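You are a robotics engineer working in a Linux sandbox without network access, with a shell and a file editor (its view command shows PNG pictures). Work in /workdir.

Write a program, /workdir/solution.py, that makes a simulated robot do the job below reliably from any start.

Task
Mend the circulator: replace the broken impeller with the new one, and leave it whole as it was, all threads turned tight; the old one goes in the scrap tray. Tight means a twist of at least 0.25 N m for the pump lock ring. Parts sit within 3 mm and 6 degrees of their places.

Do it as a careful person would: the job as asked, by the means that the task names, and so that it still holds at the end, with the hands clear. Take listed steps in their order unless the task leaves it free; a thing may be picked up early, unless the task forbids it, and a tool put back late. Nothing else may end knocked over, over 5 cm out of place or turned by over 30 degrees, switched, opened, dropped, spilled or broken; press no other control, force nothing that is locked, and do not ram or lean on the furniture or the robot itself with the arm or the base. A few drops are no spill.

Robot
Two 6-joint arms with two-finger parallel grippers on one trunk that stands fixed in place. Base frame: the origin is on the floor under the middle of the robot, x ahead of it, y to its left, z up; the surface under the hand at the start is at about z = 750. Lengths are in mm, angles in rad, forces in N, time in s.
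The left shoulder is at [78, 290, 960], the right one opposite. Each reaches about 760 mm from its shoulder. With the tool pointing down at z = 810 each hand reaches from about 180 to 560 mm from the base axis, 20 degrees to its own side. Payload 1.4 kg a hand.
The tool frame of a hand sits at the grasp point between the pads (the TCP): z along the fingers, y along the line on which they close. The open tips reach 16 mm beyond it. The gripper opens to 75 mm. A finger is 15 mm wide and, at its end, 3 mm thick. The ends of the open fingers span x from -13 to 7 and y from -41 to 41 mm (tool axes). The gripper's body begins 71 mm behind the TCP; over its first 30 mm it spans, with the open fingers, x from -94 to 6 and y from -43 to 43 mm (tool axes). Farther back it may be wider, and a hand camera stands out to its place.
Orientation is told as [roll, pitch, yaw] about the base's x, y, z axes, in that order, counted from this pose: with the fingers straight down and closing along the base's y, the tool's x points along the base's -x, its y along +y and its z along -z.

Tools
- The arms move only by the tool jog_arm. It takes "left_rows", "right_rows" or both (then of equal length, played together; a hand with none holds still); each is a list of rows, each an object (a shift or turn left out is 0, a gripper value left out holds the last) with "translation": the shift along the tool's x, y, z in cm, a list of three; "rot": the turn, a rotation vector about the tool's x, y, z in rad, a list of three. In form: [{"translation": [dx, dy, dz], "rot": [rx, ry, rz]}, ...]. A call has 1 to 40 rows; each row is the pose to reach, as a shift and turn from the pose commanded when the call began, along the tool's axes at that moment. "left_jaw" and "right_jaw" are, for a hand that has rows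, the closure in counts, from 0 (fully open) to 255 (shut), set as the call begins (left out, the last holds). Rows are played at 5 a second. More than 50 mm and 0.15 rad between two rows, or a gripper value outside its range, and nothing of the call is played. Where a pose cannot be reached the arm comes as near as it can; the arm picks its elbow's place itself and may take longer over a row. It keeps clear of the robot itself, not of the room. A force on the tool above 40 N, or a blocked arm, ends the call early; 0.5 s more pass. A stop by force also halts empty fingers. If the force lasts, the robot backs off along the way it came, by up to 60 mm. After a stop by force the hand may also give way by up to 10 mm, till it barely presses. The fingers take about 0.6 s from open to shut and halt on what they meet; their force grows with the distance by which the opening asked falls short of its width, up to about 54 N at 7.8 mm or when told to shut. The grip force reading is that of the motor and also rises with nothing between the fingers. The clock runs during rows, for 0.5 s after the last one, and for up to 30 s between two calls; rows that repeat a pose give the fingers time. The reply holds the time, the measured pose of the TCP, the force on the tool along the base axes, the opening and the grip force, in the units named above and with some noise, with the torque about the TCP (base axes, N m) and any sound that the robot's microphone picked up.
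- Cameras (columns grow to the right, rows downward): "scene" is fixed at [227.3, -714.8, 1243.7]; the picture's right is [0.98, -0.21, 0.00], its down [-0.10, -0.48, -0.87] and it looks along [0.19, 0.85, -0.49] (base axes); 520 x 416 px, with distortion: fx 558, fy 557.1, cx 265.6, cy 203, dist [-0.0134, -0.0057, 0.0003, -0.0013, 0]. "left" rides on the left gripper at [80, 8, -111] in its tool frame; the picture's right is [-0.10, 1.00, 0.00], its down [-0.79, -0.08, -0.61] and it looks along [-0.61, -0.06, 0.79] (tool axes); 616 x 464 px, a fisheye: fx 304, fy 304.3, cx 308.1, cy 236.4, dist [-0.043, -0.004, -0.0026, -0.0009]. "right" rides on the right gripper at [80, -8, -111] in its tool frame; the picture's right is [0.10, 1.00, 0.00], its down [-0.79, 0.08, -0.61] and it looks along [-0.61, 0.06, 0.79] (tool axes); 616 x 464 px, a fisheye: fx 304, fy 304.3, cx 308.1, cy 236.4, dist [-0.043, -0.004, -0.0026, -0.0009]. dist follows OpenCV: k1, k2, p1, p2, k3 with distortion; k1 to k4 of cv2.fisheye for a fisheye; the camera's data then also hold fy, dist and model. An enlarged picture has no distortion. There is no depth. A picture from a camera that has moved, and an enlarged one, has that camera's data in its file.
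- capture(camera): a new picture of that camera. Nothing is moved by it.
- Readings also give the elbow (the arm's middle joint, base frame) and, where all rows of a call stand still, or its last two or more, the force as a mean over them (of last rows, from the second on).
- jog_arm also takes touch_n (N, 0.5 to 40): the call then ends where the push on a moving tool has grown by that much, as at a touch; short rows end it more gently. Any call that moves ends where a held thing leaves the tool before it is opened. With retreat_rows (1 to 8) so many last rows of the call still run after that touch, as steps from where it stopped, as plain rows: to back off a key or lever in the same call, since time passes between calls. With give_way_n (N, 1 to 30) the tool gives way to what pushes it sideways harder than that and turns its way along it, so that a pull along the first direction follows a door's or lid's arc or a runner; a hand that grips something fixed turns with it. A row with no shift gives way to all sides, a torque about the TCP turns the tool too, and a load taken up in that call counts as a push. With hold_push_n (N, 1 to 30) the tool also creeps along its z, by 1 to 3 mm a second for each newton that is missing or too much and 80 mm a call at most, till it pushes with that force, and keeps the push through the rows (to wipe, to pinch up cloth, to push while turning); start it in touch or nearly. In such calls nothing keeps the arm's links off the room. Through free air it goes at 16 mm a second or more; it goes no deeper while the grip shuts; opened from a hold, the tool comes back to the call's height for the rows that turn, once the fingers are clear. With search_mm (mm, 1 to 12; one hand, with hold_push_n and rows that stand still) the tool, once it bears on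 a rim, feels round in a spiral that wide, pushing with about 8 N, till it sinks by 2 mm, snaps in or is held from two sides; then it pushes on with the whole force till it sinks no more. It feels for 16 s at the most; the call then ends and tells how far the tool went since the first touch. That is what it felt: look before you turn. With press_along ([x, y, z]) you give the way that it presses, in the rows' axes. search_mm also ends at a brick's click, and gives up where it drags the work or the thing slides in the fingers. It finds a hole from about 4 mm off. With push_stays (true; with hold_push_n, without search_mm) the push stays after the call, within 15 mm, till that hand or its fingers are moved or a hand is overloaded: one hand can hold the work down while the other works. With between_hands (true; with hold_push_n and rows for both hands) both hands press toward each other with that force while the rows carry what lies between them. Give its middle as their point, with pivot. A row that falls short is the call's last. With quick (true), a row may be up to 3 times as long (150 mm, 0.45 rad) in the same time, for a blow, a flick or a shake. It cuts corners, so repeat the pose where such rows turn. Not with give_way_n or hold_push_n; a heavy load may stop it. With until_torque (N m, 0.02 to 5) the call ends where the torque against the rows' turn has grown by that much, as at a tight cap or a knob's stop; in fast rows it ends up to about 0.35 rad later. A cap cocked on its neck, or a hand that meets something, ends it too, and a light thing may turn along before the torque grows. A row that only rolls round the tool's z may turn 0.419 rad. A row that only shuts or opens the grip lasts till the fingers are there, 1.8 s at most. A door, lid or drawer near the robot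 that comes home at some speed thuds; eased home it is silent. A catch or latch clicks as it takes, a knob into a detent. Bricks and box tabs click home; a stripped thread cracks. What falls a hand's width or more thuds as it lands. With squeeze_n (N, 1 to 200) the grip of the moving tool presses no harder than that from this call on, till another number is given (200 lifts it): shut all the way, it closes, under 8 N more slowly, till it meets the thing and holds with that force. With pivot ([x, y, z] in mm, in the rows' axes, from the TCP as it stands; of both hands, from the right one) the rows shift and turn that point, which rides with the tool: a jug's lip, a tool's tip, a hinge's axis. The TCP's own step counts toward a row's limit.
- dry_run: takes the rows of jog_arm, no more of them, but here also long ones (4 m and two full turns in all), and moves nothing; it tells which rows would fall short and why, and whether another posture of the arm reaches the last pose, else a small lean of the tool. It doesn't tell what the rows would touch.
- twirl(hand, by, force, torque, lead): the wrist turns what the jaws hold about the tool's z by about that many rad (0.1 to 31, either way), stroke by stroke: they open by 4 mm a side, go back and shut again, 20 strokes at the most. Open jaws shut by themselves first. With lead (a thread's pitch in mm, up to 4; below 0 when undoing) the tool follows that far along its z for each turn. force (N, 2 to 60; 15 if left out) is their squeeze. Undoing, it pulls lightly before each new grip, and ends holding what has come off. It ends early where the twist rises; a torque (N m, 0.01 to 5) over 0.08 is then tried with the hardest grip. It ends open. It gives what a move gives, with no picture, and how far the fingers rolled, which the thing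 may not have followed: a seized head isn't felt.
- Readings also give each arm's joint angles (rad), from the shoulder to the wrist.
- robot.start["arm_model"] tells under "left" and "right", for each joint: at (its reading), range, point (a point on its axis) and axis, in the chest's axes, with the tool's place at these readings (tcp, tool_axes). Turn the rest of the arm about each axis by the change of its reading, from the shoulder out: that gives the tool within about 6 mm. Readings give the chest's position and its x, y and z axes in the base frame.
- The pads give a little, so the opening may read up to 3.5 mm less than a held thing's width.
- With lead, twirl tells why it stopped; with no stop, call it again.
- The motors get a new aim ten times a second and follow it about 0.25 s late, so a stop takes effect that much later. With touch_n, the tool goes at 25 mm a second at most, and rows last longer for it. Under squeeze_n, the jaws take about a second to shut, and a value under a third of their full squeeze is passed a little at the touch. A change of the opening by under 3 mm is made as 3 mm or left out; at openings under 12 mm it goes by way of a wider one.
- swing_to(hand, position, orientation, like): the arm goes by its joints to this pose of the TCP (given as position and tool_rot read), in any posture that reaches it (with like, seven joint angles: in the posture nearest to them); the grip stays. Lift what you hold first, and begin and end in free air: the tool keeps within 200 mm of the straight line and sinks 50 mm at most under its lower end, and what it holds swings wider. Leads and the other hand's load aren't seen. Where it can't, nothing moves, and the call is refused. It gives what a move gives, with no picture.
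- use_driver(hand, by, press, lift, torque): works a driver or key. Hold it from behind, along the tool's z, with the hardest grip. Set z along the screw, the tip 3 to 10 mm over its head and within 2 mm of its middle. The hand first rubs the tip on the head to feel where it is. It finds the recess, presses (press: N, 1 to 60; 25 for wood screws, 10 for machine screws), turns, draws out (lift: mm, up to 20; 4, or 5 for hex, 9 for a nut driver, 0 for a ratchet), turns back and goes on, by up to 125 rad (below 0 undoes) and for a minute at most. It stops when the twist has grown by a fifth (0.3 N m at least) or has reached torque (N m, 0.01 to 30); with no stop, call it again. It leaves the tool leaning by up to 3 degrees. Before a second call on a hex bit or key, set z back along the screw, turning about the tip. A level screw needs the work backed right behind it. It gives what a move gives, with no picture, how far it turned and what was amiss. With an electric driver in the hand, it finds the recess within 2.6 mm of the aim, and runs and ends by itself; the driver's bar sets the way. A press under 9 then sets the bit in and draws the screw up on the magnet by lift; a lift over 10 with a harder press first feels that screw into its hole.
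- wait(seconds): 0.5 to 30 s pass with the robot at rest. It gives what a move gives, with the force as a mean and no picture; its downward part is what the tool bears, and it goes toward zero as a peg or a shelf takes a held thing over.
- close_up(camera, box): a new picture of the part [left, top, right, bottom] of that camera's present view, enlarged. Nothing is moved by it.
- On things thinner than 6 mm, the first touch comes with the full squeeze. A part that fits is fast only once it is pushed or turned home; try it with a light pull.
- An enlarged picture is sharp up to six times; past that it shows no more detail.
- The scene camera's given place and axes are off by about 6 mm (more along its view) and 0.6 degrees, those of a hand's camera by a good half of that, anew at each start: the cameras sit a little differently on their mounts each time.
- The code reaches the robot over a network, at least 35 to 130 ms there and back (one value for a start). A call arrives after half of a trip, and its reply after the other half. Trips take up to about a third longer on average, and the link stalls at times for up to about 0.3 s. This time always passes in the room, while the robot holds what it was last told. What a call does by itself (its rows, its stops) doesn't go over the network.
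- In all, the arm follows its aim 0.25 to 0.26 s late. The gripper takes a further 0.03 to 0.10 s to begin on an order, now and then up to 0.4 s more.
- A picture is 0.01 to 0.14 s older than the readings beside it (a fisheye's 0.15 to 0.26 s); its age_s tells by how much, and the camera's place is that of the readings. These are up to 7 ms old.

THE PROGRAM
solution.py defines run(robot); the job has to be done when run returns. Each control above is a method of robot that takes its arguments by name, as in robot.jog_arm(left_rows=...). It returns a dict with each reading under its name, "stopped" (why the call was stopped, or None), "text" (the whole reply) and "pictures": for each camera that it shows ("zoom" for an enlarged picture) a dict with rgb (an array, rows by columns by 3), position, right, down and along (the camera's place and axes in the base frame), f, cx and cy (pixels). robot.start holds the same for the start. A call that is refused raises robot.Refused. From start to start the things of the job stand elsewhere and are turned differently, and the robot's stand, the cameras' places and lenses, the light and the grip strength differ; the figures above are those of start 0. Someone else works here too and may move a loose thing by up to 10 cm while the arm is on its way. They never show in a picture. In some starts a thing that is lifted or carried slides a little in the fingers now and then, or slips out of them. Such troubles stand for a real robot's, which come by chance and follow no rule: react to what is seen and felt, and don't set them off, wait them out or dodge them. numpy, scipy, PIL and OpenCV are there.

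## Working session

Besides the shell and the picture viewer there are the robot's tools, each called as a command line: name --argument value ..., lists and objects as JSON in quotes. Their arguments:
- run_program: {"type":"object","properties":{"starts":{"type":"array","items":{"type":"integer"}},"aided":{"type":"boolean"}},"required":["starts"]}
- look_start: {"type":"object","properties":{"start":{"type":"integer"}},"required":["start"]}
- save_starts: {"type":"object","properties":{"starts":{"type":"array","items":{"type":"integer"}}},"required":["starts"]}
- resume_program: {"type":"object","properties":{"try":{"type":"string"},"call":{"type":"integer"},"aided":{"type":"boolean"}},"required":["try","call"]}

Start 0 reads:
t: 0.0
left_position: [300.9, 145.7, 983.3]
left_tool_rot: [0.002, -0.002, 0.0]
left_wrist_force: [-0.8, -0.4, 0.9]
left_torque: [0.0, -0.01, -0.02]
left_finger_gap: 75.0
left_gripper_force: 0.0
left_joint angles: [0.497, 0.197, 0.0, 1.595, 1.349, 1.574, 0.497]
left_elbow: [123.1, 266.0, 1219.1]
right_position: [304.1, -135.6, 983.3]
right_tool_rot: [0.001, 0.002, 0.004]
right_wrist_force: [-0.1, 0.1, 0.8]
right_torque: [-0.01, -0.02, 0.01]
right_finger_gap: 75.0
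right_gripper_force: 0.1
right_joint angles: [0.517, 0.229, 0.0, 1.557, 1.356, 1.567, 0.515]
right_elbow: [130.0, -259.9, 1217.0]
chest position: [0.0, -0.0, 960.1]
chest axes: [[1.0, 0.0004, 0.0], [-0.0004, 1.0, 0.0], [0.0, 0.0, 1.0]]
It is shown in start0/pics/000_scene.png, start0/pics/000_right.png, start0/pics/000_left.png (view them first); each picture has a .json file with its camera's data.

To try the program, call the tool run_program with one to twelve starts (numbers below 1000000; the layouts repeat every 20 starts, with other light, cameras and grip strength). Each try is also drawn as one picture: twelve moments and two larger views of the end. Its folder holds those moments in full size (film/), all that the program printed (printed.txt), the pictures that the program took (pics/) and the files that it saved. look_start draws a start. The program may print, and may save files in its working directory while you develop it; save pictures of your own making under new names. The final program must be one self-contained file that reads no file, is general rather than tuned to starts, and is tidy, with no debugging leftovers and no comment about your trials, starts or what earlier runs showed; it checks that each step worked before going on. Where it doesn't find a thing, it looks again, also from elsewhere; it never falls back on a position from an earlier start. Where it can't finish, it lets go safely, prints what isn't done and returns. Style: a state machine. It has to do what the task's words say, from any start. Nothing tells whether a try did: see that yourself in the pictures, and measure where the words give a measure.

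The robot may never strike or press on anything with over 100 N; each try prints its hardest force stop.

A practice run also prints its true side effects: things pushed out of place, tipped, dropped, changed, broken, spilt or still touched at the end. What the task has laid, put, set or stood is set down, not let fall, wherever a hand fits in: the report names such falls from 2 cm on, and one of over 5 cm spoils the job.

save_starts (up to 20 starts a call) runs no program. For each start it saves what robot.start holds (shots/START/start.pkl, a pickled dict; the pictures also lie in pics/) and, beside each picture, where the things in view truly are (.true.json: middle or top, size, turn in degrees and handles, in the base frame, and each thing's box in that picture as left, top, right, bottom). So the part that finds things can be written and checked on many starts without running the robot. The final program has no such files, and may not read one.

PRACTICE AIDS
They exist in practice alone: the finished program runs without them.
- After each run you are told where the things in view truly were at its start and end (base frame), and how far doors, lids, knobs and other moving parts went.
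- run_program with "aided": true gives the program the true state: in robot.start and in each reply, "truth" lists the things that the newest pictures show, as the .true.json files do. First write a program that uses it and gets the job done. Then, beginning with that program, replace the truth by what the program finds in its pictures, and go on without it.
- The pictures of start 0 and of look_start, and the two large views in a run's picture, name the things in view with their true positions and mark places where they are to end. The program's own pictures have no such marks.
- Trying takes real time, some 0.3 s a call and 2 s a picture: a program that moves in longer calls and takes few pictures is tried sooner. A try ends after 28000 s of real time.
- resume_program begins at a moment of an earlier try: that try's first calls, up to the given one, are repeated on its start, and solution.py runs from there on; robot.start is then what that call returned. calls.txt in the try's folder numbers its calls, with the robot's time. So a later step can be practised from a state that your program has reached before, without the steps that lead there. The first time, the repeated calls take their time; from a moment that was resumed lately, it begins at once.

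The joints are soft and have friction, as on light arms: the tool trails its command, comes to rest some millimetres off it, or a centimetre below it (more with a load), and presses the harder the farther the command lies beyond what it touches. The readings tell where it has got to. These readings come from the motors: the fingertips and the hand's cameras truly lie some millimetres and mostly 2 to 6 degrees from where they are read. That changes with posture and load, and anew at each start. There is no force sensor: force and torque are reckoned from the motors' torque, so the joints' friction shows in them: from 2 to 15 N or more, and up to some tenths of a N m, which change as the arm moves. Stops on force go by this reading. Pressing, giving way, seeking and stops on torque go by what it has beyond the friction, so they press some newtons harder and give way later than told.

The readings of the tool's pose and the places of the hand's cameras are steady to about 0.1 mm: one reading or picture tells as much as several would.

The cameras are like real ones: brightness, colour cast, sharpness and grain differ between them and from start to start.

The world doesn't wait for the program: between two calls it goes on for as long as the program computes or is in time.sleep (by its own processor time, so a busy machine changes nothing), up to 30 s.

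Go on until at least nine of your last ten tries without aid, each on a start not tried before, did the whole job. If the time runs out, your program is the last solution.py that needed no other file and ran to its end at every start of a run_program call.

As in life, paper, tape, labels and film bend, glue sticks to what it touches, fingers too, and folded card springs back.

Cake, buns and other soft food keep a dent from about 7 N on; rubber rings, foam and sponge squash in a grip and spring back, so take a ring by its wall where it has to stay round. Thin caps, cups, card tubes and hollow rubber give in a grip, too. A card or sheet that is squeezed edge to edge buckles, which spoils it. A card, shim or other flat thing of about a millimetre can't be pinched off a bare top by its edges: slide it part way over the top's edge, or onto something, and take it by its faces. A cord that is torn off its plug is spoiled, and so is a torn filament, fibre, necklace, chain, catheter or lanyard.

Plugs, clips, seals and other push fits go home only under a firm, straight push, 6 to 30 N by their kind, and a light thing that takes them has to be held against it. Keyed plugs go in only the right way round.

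```bash
cd /workdir; ls -laR . | head -50; cat start0/pics/*.json; nproc; free -g; python3 -c "import cv2, scipy, numpy; print(cv2.__version__, scipy.__version__, numpy.__version__)"; pip list 2>/dev/null
```

```text
.:
total 16
drwxr-xr-x  4 agent agent 4096 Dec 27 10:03 .
drwxr-xr-x 22 root  root  4096 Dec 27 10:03 ..
drwxr-xr-x  2 agent agent 4096 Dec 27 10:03 pics
drwxr-xr-x  3 agent agent 4096 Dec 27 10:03 start0

./pics:
total 8
drwxr-xr-x 2 agent agent 4096 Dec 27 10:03 .
drwxr-xr-x 4 agent agent 4096 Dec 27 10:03 ..

./start0:
total 12
drwxr-xr-x 3 agent agent 4096 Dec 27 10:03 .
drwxr-xr-x 4 agent agent 4096 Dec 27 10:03 ..
drwxr-xr-x 2 agent agent 4096 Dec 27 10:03 pics

./start0/pics:
total 1168
drwxr-xr-x 2 agent agent   4096 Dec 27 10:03 .
drwxr-xr-x 3 agent agent   4096 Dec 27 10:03 ..
-rw-r--r-- 1 agent agent    274 Jan  1  1970 000_left.json
-rw-r--r-- 1 agent agent 389490 Jan  1  1970 000_left.png
-rw-r--r-- 1 agent agent    273 Jan  1  1970 000_right.json
-rw-r--r-- 1 agent agent 432495 Jan  1  1970 000_right.png
-rw-r--r-- 1 agent agent    277 Jan  1  1970 000_scene.json
-rw-r--r-- 1 agent agent 347312 Jan  1  1970 000_scene.png
{"position": [220.3, 152.8, 1093.1], "right": [0.0973, 0.9952, 0.0018], "down": [0.7853, -0.0778, 0.6143], "along": [0.6115, -0.0583, -0.7891], "f": 304.0, "cx": 308.1, "cy": 236.4, "fy": 304.3, "dist": [-0.043, -0.004, -0.0026, -0.0009], "model": "fisheye", "age_s": 0.193}{"position": [224.7, -143.6, 1093.5], "right": [-0.1006, 0.995, 0.0017], "down": [0.7878, 0.0785, 0.6109], "along": [0.6077, 0.0628, -0.7917], "f": 304.0, "cx": 308.1, "cy": 236.4, "fy": 304.3, "dist": [-0.043, -0.004, -0.0026, -0.0009], "model": "fisheye", "age_s": 0.246}{"position": [227.3, -714.8, 1243.7], "right": [0.9769, -0.2136, 0.0], "down": [-0.1048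, -0.4793, -0.8714], "along": [0.1861, 0.8513, -0.4906], "f": 558.0, "cx": 265.6, "cy": 203.0, "fy": 557.1, "dist": [-0.0134, -0.0057, 0.0003, -0.0013, 0], "model": "radial", "age_s": 0.105}2
               total        used        free      shared  buff/cache   available
Mem:               3           0           3           0           0           3
Swap:              0           0           0
4.12.0 1.16.1 2.3.5
```

View /workdir/start0/pics/000_scene.png

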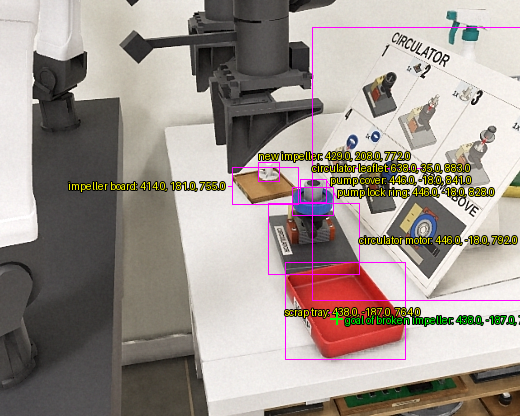

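View /workdir/start0/pics/000_right.png

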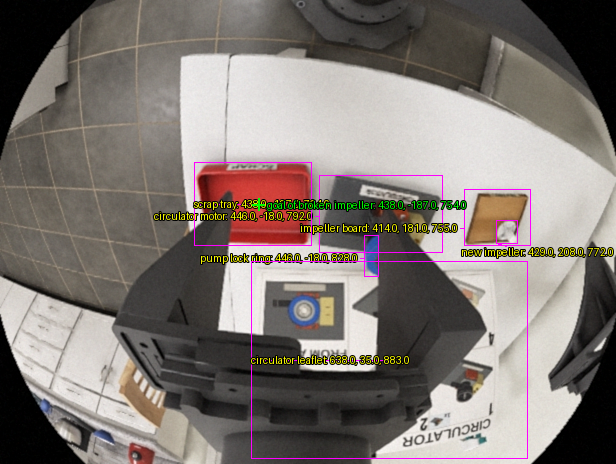

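View /workdir/start0/pics/000_left.png

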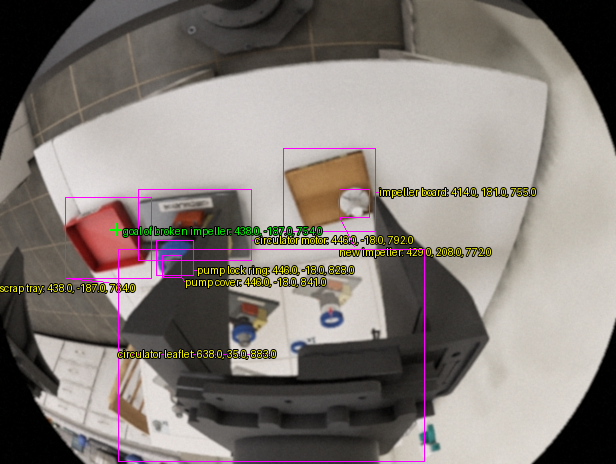

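save_starts --starts '[0,1,2,3,4,5,6,7,8,9,10,11,12,13,14,15,16,17,18,19]'

```text
shots/0: start.pkl, pics/000_scene.true.json, pics/000_right.true.json, pics/000_left.true.json
shots/1: start.pkl, pics/000_scene.true.json, pics/000_right.true.json, pics/000_left.true.json
shots/2: start.pkl, pics/000_scene.true.json, pics/000_right.true.json, pics/000_left.true.json
shots/3: start.pkl, pics/000_scene.true.json, pics/000_right.true.json, pics/000_left.true.json
shots/4: start.pkl, pics/000_scene.true.json, pics/000_right.true.json, pics/000_left.true.json
shots/5: start.pkl, pics/000_scene.true.json, pics/000_right.true.json, pics/000_left.true.json
shots/6: start.pkl, pics/000_scene.true.json, pics/000_right.true.json, pics/000_left.true.json
shots/7: start.pkl, pics/000_scene.true.json, pics/000_right.true.json, pics/000_left.true.json
shots/8: start.pkl, pics/000_scene.true.json, pics/000_right.true.json, pics/000_left.true.json
shots/9: start.pkl, pics/000_scene.true.json, pics/000_right.true.json, pics/000_left.true.json
shots/10: start.pkl, pics/000_scene.true.json, pics/000_right.true.json, pics/000_left.true.json
shots/11: start.pkl, pics/000_scene.true.json, pics/000_right.true.json, pics/000_left.true.json
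shots/12: start.pkl, pics/000_scene.true.json, pics/000_right.true.json, pics/000_left.true.json
shots/13: start.pkl, pics/000_scene.true.json, pics/000_right.true.json, pics/000_left.true.json
shots/14: start.pkl, pics/000_scene.true.json, pics/000_right.true.json, pics/000_left.true.json
shots/15: start.pkl, pics/000_scene.true.json, pics/000_right.true.json, pics/000_left.true.json
shots/16: start.pkl, pics/000_scene.true.json, pics/000_right.true.json, pics/000_left.true.json
shots/17: start.pkl, pics/000_scene.true.json, pics/000_right.true.json, pics/000_left.true.json
shots/18: start.pkl, pics/000_scene.true.json, pics/000_right.true.json, pics/000_left.true.json
shots/19: start.pkl, pics/000_scene.true.json, pics/000_right.true.json, pics/000_left.true.json
```

```bash
cd /workdir; cat > solution.py <<'E'
import numpy as np
from PIL import Image
def run(robot):
    s=robot.start
    print({k:(v if k!='pictures' else list(v)) for k,v in s.items()})
    r=robot.close_up(camera='scene', box=[320,20,520,200])
    print({k:(v if k!='pictures' else {c:{a:b for a,b in p.items() if a!='rgb'} for c,p in v.items()}) for k,v in r.items()})
    r=robot.close_up(camera='scene', box=[320,120,520,300])
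    r=robot.close_up(camera='scene', box=[260,165,370,280])
    r=robot.close_up(camera='scene', box=[225,145,310,215])
    r=robot.close_up(camera='left', box=[315,175,395,235])
    r=robot.close_up(camera='left', box=[130,180,260,280])
E
```

```text
(no output)
```

run_program --starts '[0]' --aided true

```text
start 0: the program ran to its end; ended at 1 s after 6 calls; force stops 0; side effects: none; picture: runs/002_start0/film.png
truly, at the start (base frame, mm): circulator motor middle [446.0, -18.0, 792.0], turned -93.0 degrees; new impeller middle [429.0, 208.0, 772.0], turned 146.0 degrees; pump cover middle [446.0, -18.0, 841.0], turned -93.0 degrees; pump lock ring middle [446.0, -18.0, 828.0], turned -93.0 degrees; scrap top [438.0, -187.0, 754.0], turned -84.0 degrees; impeller board middle [414.0, 181.0, 755.0], turned -79.0 degrees; scrap tray middle [438.0, -187.0, 764.0], turned -84.0 degrees; circulator leaflet middle [638.0, 35.0, 883.0], turned -85.0 degrees
truly, at the end (base frame, mm): circulator motor middle [446.0, -18.0, 792.0], turned -93.0 degrees; new impeller middle [429.0, 208.0, 772.0], turned 146.0 degrees; pump cover middle [446.0, -18.0, 841.0], turned -93.0 degrees; pump lock ring middle [446.0, -18.0, 828.0], turned -93.0 degrees; scrap top [438.0, -187.0, 754.0], turned -84.0 degrees; impeller board middle [414.0, 181.0, 755.0], turned -79.0 degrees; scrap tray middle [438.0, -187.0, 764.0], turned -84.0 degrees; circulator leaflet middle [638.0, 35.0, 883.0], turned -85.0 degrees
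0.0], [0.4779, 0.8784, 0.0], [0.8784, -0.4779, 0.001], [-0.0022, -0.0018, 1.0]], 'slides': [False, False, False, False, False, False, False], 'tcp': [300.9, 145.6, 23.3], 'tool_axes': [[-1.0, 0.0006, -0.0022], [0.0006, 1.0, 0.0018], [0.0022, 0.0018, -1.0]]}, 'right': {'at': [0.51714, 0.22916, 0.0, 1.55683, 1.35682, 1.56783, 0.5147], 'range': [[-2.58309, 3.01942], [-1.53589, 2.05949], [0.0, 0.0], [0.03491, 3.05433], [-1.53589, 1.53589], [0.03491, 3.10669], [-2.05949, 2.05949]], 'point': [[60.0, -300.0, -40.9], [77.4, -290.1, 0.0], [77.4, -290.1, 0.0], [129.5, -260.4, 257.1], [348.7, -135.8, 263.4], [383.0, -116.3, 189.4], [348.5, -135.8, 154.1]], 'axis': [[0.0, 0.0, 1.0], [-0.4944, 0.8693, 0.0], [0.0, 0.0, 0.0], [-0.4944, 0.8693, 0.0], [-0.4944, 0.8693, 0.0], [-0.8693, -0.4944, 0.0011], [-0.0024, 0.002, -1.0]], 'slides': [False, False, False, False, False, False, False], 'tcp': [304.2, -135.6, 23.2], 'tool_axes': [[-1.0, -0.0023, 0.0024], [-0.0023, 1.0, 0.002], [-0.0024, 0.002, -1.0]]}}}
{'stopped': None, 'text': '2.30 times; it has an f, cx and cy of its own', '2.30 times; it has an f, cx and cy of its own': '', 'truth': [{'name': 'circulator motor', 'centre': [446.0, -18.0, 792.0], 'size': [150.0, 110.0, 84.0], 'yaw': -93.0, 'tilt': 0, 'foot_top_z': [750.0, 834.0]}, {'name': 'new impeller', 'centre': [429.0, 208.0, 772.0], 'size': [39.0, 39.0, 28.0], 'yaw': 146.0, 'tilt': 0, 'foot_top_z': [758.0, 786.0]}, {'name': 'pump cover', 'centre': [446.0, -18.0, 841.0], 'size': [52.0, 52.0, 34.0], 'yaw': -93.0, 'tilt': 0, 'foot_top_z': [824.0, 858.0]}, {'name': 'pump lock ring', 'centre': [446.0, -18.0, 828.0], 'size': [60.0, 60.0, 16.0], 'yaw': -93.0, 'tilt': 0, 'foot_top_z': [820.0, 837.0]}, {'name': 'scrap', 'top': [438.0, -187.0, 754.0], 'size': [134.0, 104.0], 'yaw': -84.0},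 {'name': 'impeller board', 'centre': [414.0, 181.0, 755.0], 'size': [100.0, 90.0, 11.0], 'yaw': -79.0, 'tilt': 0, 'foot_top_z': [750.0, 761.0]}, {'name': 'scrap tray', 'centre': [438.0, -187.0, 764.0], 'size': [140.0, 110.0, 28.0], 'yaw': -84.0, 'tilt': 0, 'foot_top_z': [750.0, 778.0]}, {'name': 'circulator leaflet', 'centre': [638.0, 35.0, 883.0], 'size': [420.0, 193.0, 265.0], 'yaw': -85.0, 'tilt': 0, 'foot_top_z': [750.0, 1015.0]}], 'pictures': {'zoom': {'position': array([ 227.3, -714.8, 1243.7]), 'right': array([ 0.9769, -0.2136,  0.    ]), 'down': array([-0.1048, -0.4793, -0.8714]), 'along': array([ 0.1861,  0.8513, -0.4906]), 'f': 1282.9, 'cx': -96.9, 'cy': 424.0, 'age_s': 0.116}}}
```

```bash
cd /workdir; find runs | head -50; cat runs/002_start0/calls.txt; head -c 5000 runs/002_start0/printed.txt; cat shots/0/pics/000_scene.true.json
```

```text
runs
runs/002_start0
runs/002_start0/film
runs/002_start0/film/01_0s.png
runs/002_start0/film/06_1s.png
runs/002_start0/film/03_0s.png
runs/002_start0/film/08_1s.png
runs/002_start0/film/11_1s.png
runs/002_start0/film/02_0s.png
runs/002_start0/film/00_0s.png
runs/002_start0/film/04_0s.png
runs/002_start0/film/07_1s.png
runs/002_start0/film/10_1s.png
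runs/002_start0/film/05_0s.png
runs/002_start0/film/09_1s.png
runs/002_start0/calls.txt
runs/002_start0/solution.py
runs/002_start0/printed.txt
runs/002_start0/pics
runs/002_start0/pics/004_zoom.png
runs/002_start0/pics/000_scene.png
runs/002_start0/pics/003_zoom.json
runs/002_start0/pics/005_zoom.png
runs/002_start0/pics/000_left.json
runs/002_start0/pics/000_left.png
runs/002_start0/pics/002_zoom.json
runs/002_start0/pics/000_scene.json
runs/002_start0/pics/000_right.png
runs/002_start0/pics/001_zoom.png
runs/002_start0/pics/001_zoom.json
runs/002_start0/pics/006_zoom.json
runs/002_start0/pics/006_zoom.png
runs/002_start0/pics/004_zoom.json
runs/002_start0/pics/003_zoom.png
runs/002_start0/pics/002_zoom.png
runs/002_start0/pics/005_zoom.json
runs/002_start0/pics/000_right.json
runs/002_start0/film.png
1 0.1 s close_up
2 0.2 s close_up
3 0.3 s close_up
4 0.5 s close_up
5 0.6 s close_up
6 0.8 s close_up
{'stopped': None, 'text': 't: 0.0\nleft_position: [300.9, 145.7, 983.3]\nleft_tool_rot: [0.002, -0.002, 0.0]\nleft_wrist_force: [-0.8, -0.4, 0.9]\nleft_torque: [0.0, -0.01, -0.02]\nleft_finger_gap: 75.0\nleft_gripper_force: 0.0\nleft_joint angles: [0.497, 0.197, 0.0, 1.595, 1.349, 1.574, 0.497]\nleft_elbow: [123.1, 266.0, 1219.1]\nright_position: [304.1, -135.6, 983.3]\nright_tool_rot: [0.001, 0.002, 0.004]\nright_wrist_force: [-0.1, 0.1, 0.8]\nright_torque: [-0.01, -0.02, 0.01]\nright_finger_gap: 75.0\nright_gripper_force: 0.1\nright_joint angles: [0.517, 0.229, 0.0, 1.557, 1.356, 1.567, 0.515]\nright_elbow: [130.0, -259.9, 1217.0]\nchest position: [0.0, -0.0, 960.1]\nchest axes: [[1.0, 0.0004, 0.0], [-0.0004, 1.0, 0.0], [0.0, 0.0, 1.0]]', 't': 0.0, 'left_position': [300.9, 145.7, 983.3], 'left_tool_rot': [0.002, -0.002, 0.0], 'left_wrist_force': [-0.8, -0.4, 0.9], 'left_torque':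 [0.0, -0.01, -0.02], 'left_finger_gap': 75.0, 'left_gripper_force': 0.0, 'left_joint angles': [0.497, 0.197, 0.0, 1.595, 1.349, 1.574, 0.497], 'left_elbow': [123.1, 266.0, 1219.1], 'right_position': [304.1, -135.6, 983.3], 'right_tool_rot': [0.001, 0.002, 0.004], 'right_wrist_force': [-0.1, 0.1, 0.8], 'right_torque': [-0.01, -0.02, 0.01], 'right_finger_gap': 75.0, 'right_gripper_force': 0.1, 'right_joint angles': [0.517, 0.229, 0.0, 1.557, 1.356, 1.567, 0.515], 'right_elbow': [130.0, -259.9, 1217.0], 'chest position': [0.0, -0.0, 960.1], 'chest axes': [[1.0, 0.0004, 0.0], [-0.0004, 1.0, 0.0], [0.0, 0.0, 1.0]], 'truth': [{'name': 'circulator motor', 'centre': [446.0, -18.0, 792.0], 'size': [150.0, 110.0, 84.0], 'yaw': -93.0, 'tilt': 0, 'foot_top_z': [750.0, 834.0]}, {'name': 'new impeller', 'centre': [429.0, 208.0, 772.0], 'size': [39.0, 39.0, 28.0], 'yaw': 146.0, 'tilt': 0, 'foot_top_z': [758.0, 786.0]}, {'name': 'pump cover', 'centre': [446.0, -18.0, 841.0], 'size': [52.0, 52.0, 34.0], 'yaw': -93.0, 'tilt': 0, 'foot_top_z': [824.0, 858.0]}, {'name': 'pump lock ring', 'centre': [446.0, -18.0, 828.0], 'size': [60.0, 60.0, 16.0], 'yaw': -93.0, 'tilt': 0, 'foot_top_z': [820.0, 837.0]}, {'name': 'scrap', 'top': [438.0, -187.0, 754.0], 'size': [134.0, 104.0], 'yaw': -84.0}, {'name': 'impeller board', 'centre': [414.0, 181.0, 755.0], 'size': [100.0, 90.0, 11.0], 'yaw': -79.0, 'tilt': 0, 'foot_top_z': [750.0, 761.0]}, {'name': 'scrap tray', 'centre': [438.0, -187.0, 764.0], 'size': [140.0, 110.0, 28.0], 'yaw': -84.0, 'tilt': 0, 'foot_top_z': [750.0, 778.0]}, {'name': 'circulator leaflet', 'centre': [638.0, 35.0, 883.0], 'size': [420.0, 193.0, 265.0], 'yaw': -85.0, 'tilt': 0, 'foot_top_z': [750.0, 1015.0]}], 'pictures': ['scene', 'right', 'left'], 'arm_model': {'left': {'at': [0.49829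, 0.1967, 0.0, 1.59523, 1.34862, 1.57341, 0.49759], 'range': [[-2.58309, 3.01942], [-1.53589, 2.05949], [0.0, 0.0], [0.03491, 3.05433], [-1.53589, 1.53589], [0.03491, 3.10669], [-2.05949, 2.05949]], 'point': [[60.0, 300.0, -40.9], [77.6, 290.4, 0.0], [77.6, 290.4, 0.0], [122.9, 265.8, 258.9], [344.4, 145.2, 263.7], [379.2, 126.4, 189.8], [344.6, 145.3, 154.4]], 'axis': [[0.0, 0.0, -1.0], [0.4779, 0.8784, 0.0], [0.0, 0.0, 0.0], [0.4779, 0.8784, 0.0], [0.4779, 0.8784, 0.0], [0.8784, -0.4779, 0.001], [-0.0022, -0.0018, 1.0]], 'slides': [False, False, False, False, False, False, False], 'tcp': [300.9, 145.6, 23.3], 'tool_axes': [[-1.0, 0.0006, -0.0022], [0.0006, 1.0, 0.0018], [0.0022, 0.0018, -1.0]]}, 'right': {'at': [0.51714, 0.22916, 0.0, 1.55683, 1.35682, 1.56783, 0.5147], 'range': [[-2.58309, 3.01942], [-1.53589, 2.05949], [0.0, 0.0], [0.03491, 3.05433], [-1.53589, 1.53589], [0.03491, 3.10669], [-2.05949, 2.05949]], 'point': [[60.0, -300.0, -40.9], [77.4, -290.1, 0.0], [77.4, -290.1, 0.0], [129.5, -260.4, 257.1], [348.7, -135.8, 263.4], [383.0, -116.3, 189.4], [348.5, -135.8, 154.1]], 'axis': [[0.0, 0.0, 1.0], [-0.4944, 0.8693, 0.0], [0.0, 0.0, 0.0], [-0.4944, 0.8693, 0.0], [-0.4944, 0.8693, 0.0], [-0.8693, -0.4944, 0.0011], [-0.0024, 0.002, -1.0]], 'slides': [False, False, False, False, False, False, False], 'tcp': [304.2, -135.6, 23.2], 'tool_axes': [[-1.0, -0.0023, 0.0024], [-0.0023, 1.0, 0.002], [-0.0024, 0.002, -1.0]]}}}
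{'stopped': None, 'text': '2.30 times; it has an f, cx and cy of its own', '2.30 times; it has an f, cx and cy of its own': '', 'truth': [{'name': 'circulator motor', 'centre': [446.0, -18.0, 792.0], 'size': [150.0, 110.0, 84.0], 'yaw': -93.0, 'tilt': 0, 'foot_top_z': [750.0, 834.0]}, {'name': 'new impeller', 'centre': [429.0, 208.0, 772.0], 'size': [39.0, 39.0, 28.0], 'yaw': 146.0, 'tilt': 0, 'foot_top_z': [758.0, 786.0]}, {'name': 'pump cover', 'centre': [446.0, -18.0, 841.0], 'size': [52.0, 52.0, 34.0], 'yaw': -93.0, 'tilt': 0, 'foot_top_z': [824.0, 858.0]}, {'name': 'pump lock ring', 'centre': [446.0, -18.0, 828.0], 'size': [60.0, 60.0, 16.0], 'yaw': -93.0, 'tilt': 0, 'foot_top_z': [820.0, 837.0]}, {'name': 'scrap', 'top': [438.0, -187.0, 754.0], 'size': [134.0, 104.0], 'yaw': -84.0}, {'name': 'impeller board', 'centre': [414.0, 181.{"time_s": 0.0, "things": [{"name": "circulator motor", "centre": [446.0, -18.0, 792.0], "size": [150.0, 110.0, 84.0], "yaw": -93.0, "tilt": 0, "foot_top_z": [750.0, 834.0], "box": [268, 203, 359, 274]}, {"name": "new impeller", "centre": [429.0, 208.0, 772.0], "size": [39.0, 39.0, 28.0], "yaw": 146.0, "tilt": 0, "foot_top_z": [758.0, 786.0], "box": [258, 162, 279, 181]}, {"name": "pump cover", "centre": [446.0, -18.0, 841.0], "size": [52.0, 52.0, 34.0], "yaw": -93.0, "tilt": 0, "foot_top_z": [824.0, 858.0], "box": [300, 179, 326, 202]}, {"name": "pump lock ring", "centre": [446.0, -18.0, 828.0], "size": [60.0, 60.0, 16.0], "yaw": -93.0, "tilt": 0, "foot_top_z": [820.0, 837.0], "box": [292, 187, 333, 215]}, {"name": "scrap", "top": [438.0, -187.0, 754.0], "size": [134.0, 104.0], "yaw": -84.0}, {"name": "impeller board", "centre": [414.0, 181.0, 755.0], "size": [100.0, 90.0, 11.0], "yaw": -79.0, "tilt": 0, "foot_top_z": [750.0, 761.0], "box":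 [232, 167, 298, 204]}, {"name": "scrap tray", "centre": [438.0, -187.0, 764.0], "size": [140.0, 110.0, 28.0], "yaw": -84.0, "tilt": 0, "foot_top_z": [750.0, 778.0], "box": [285, 262, 405, 359]}, {"name": "circulator leaflet", "centre": [638.0, 35.0, 883.0], "size": [420.0, 193.0, 265.0], "yaw": -85.0, "tilt": 0, "foot_top_z": [750.0, 1015.0], "box": [312, 27, 532, 300]}]}
```

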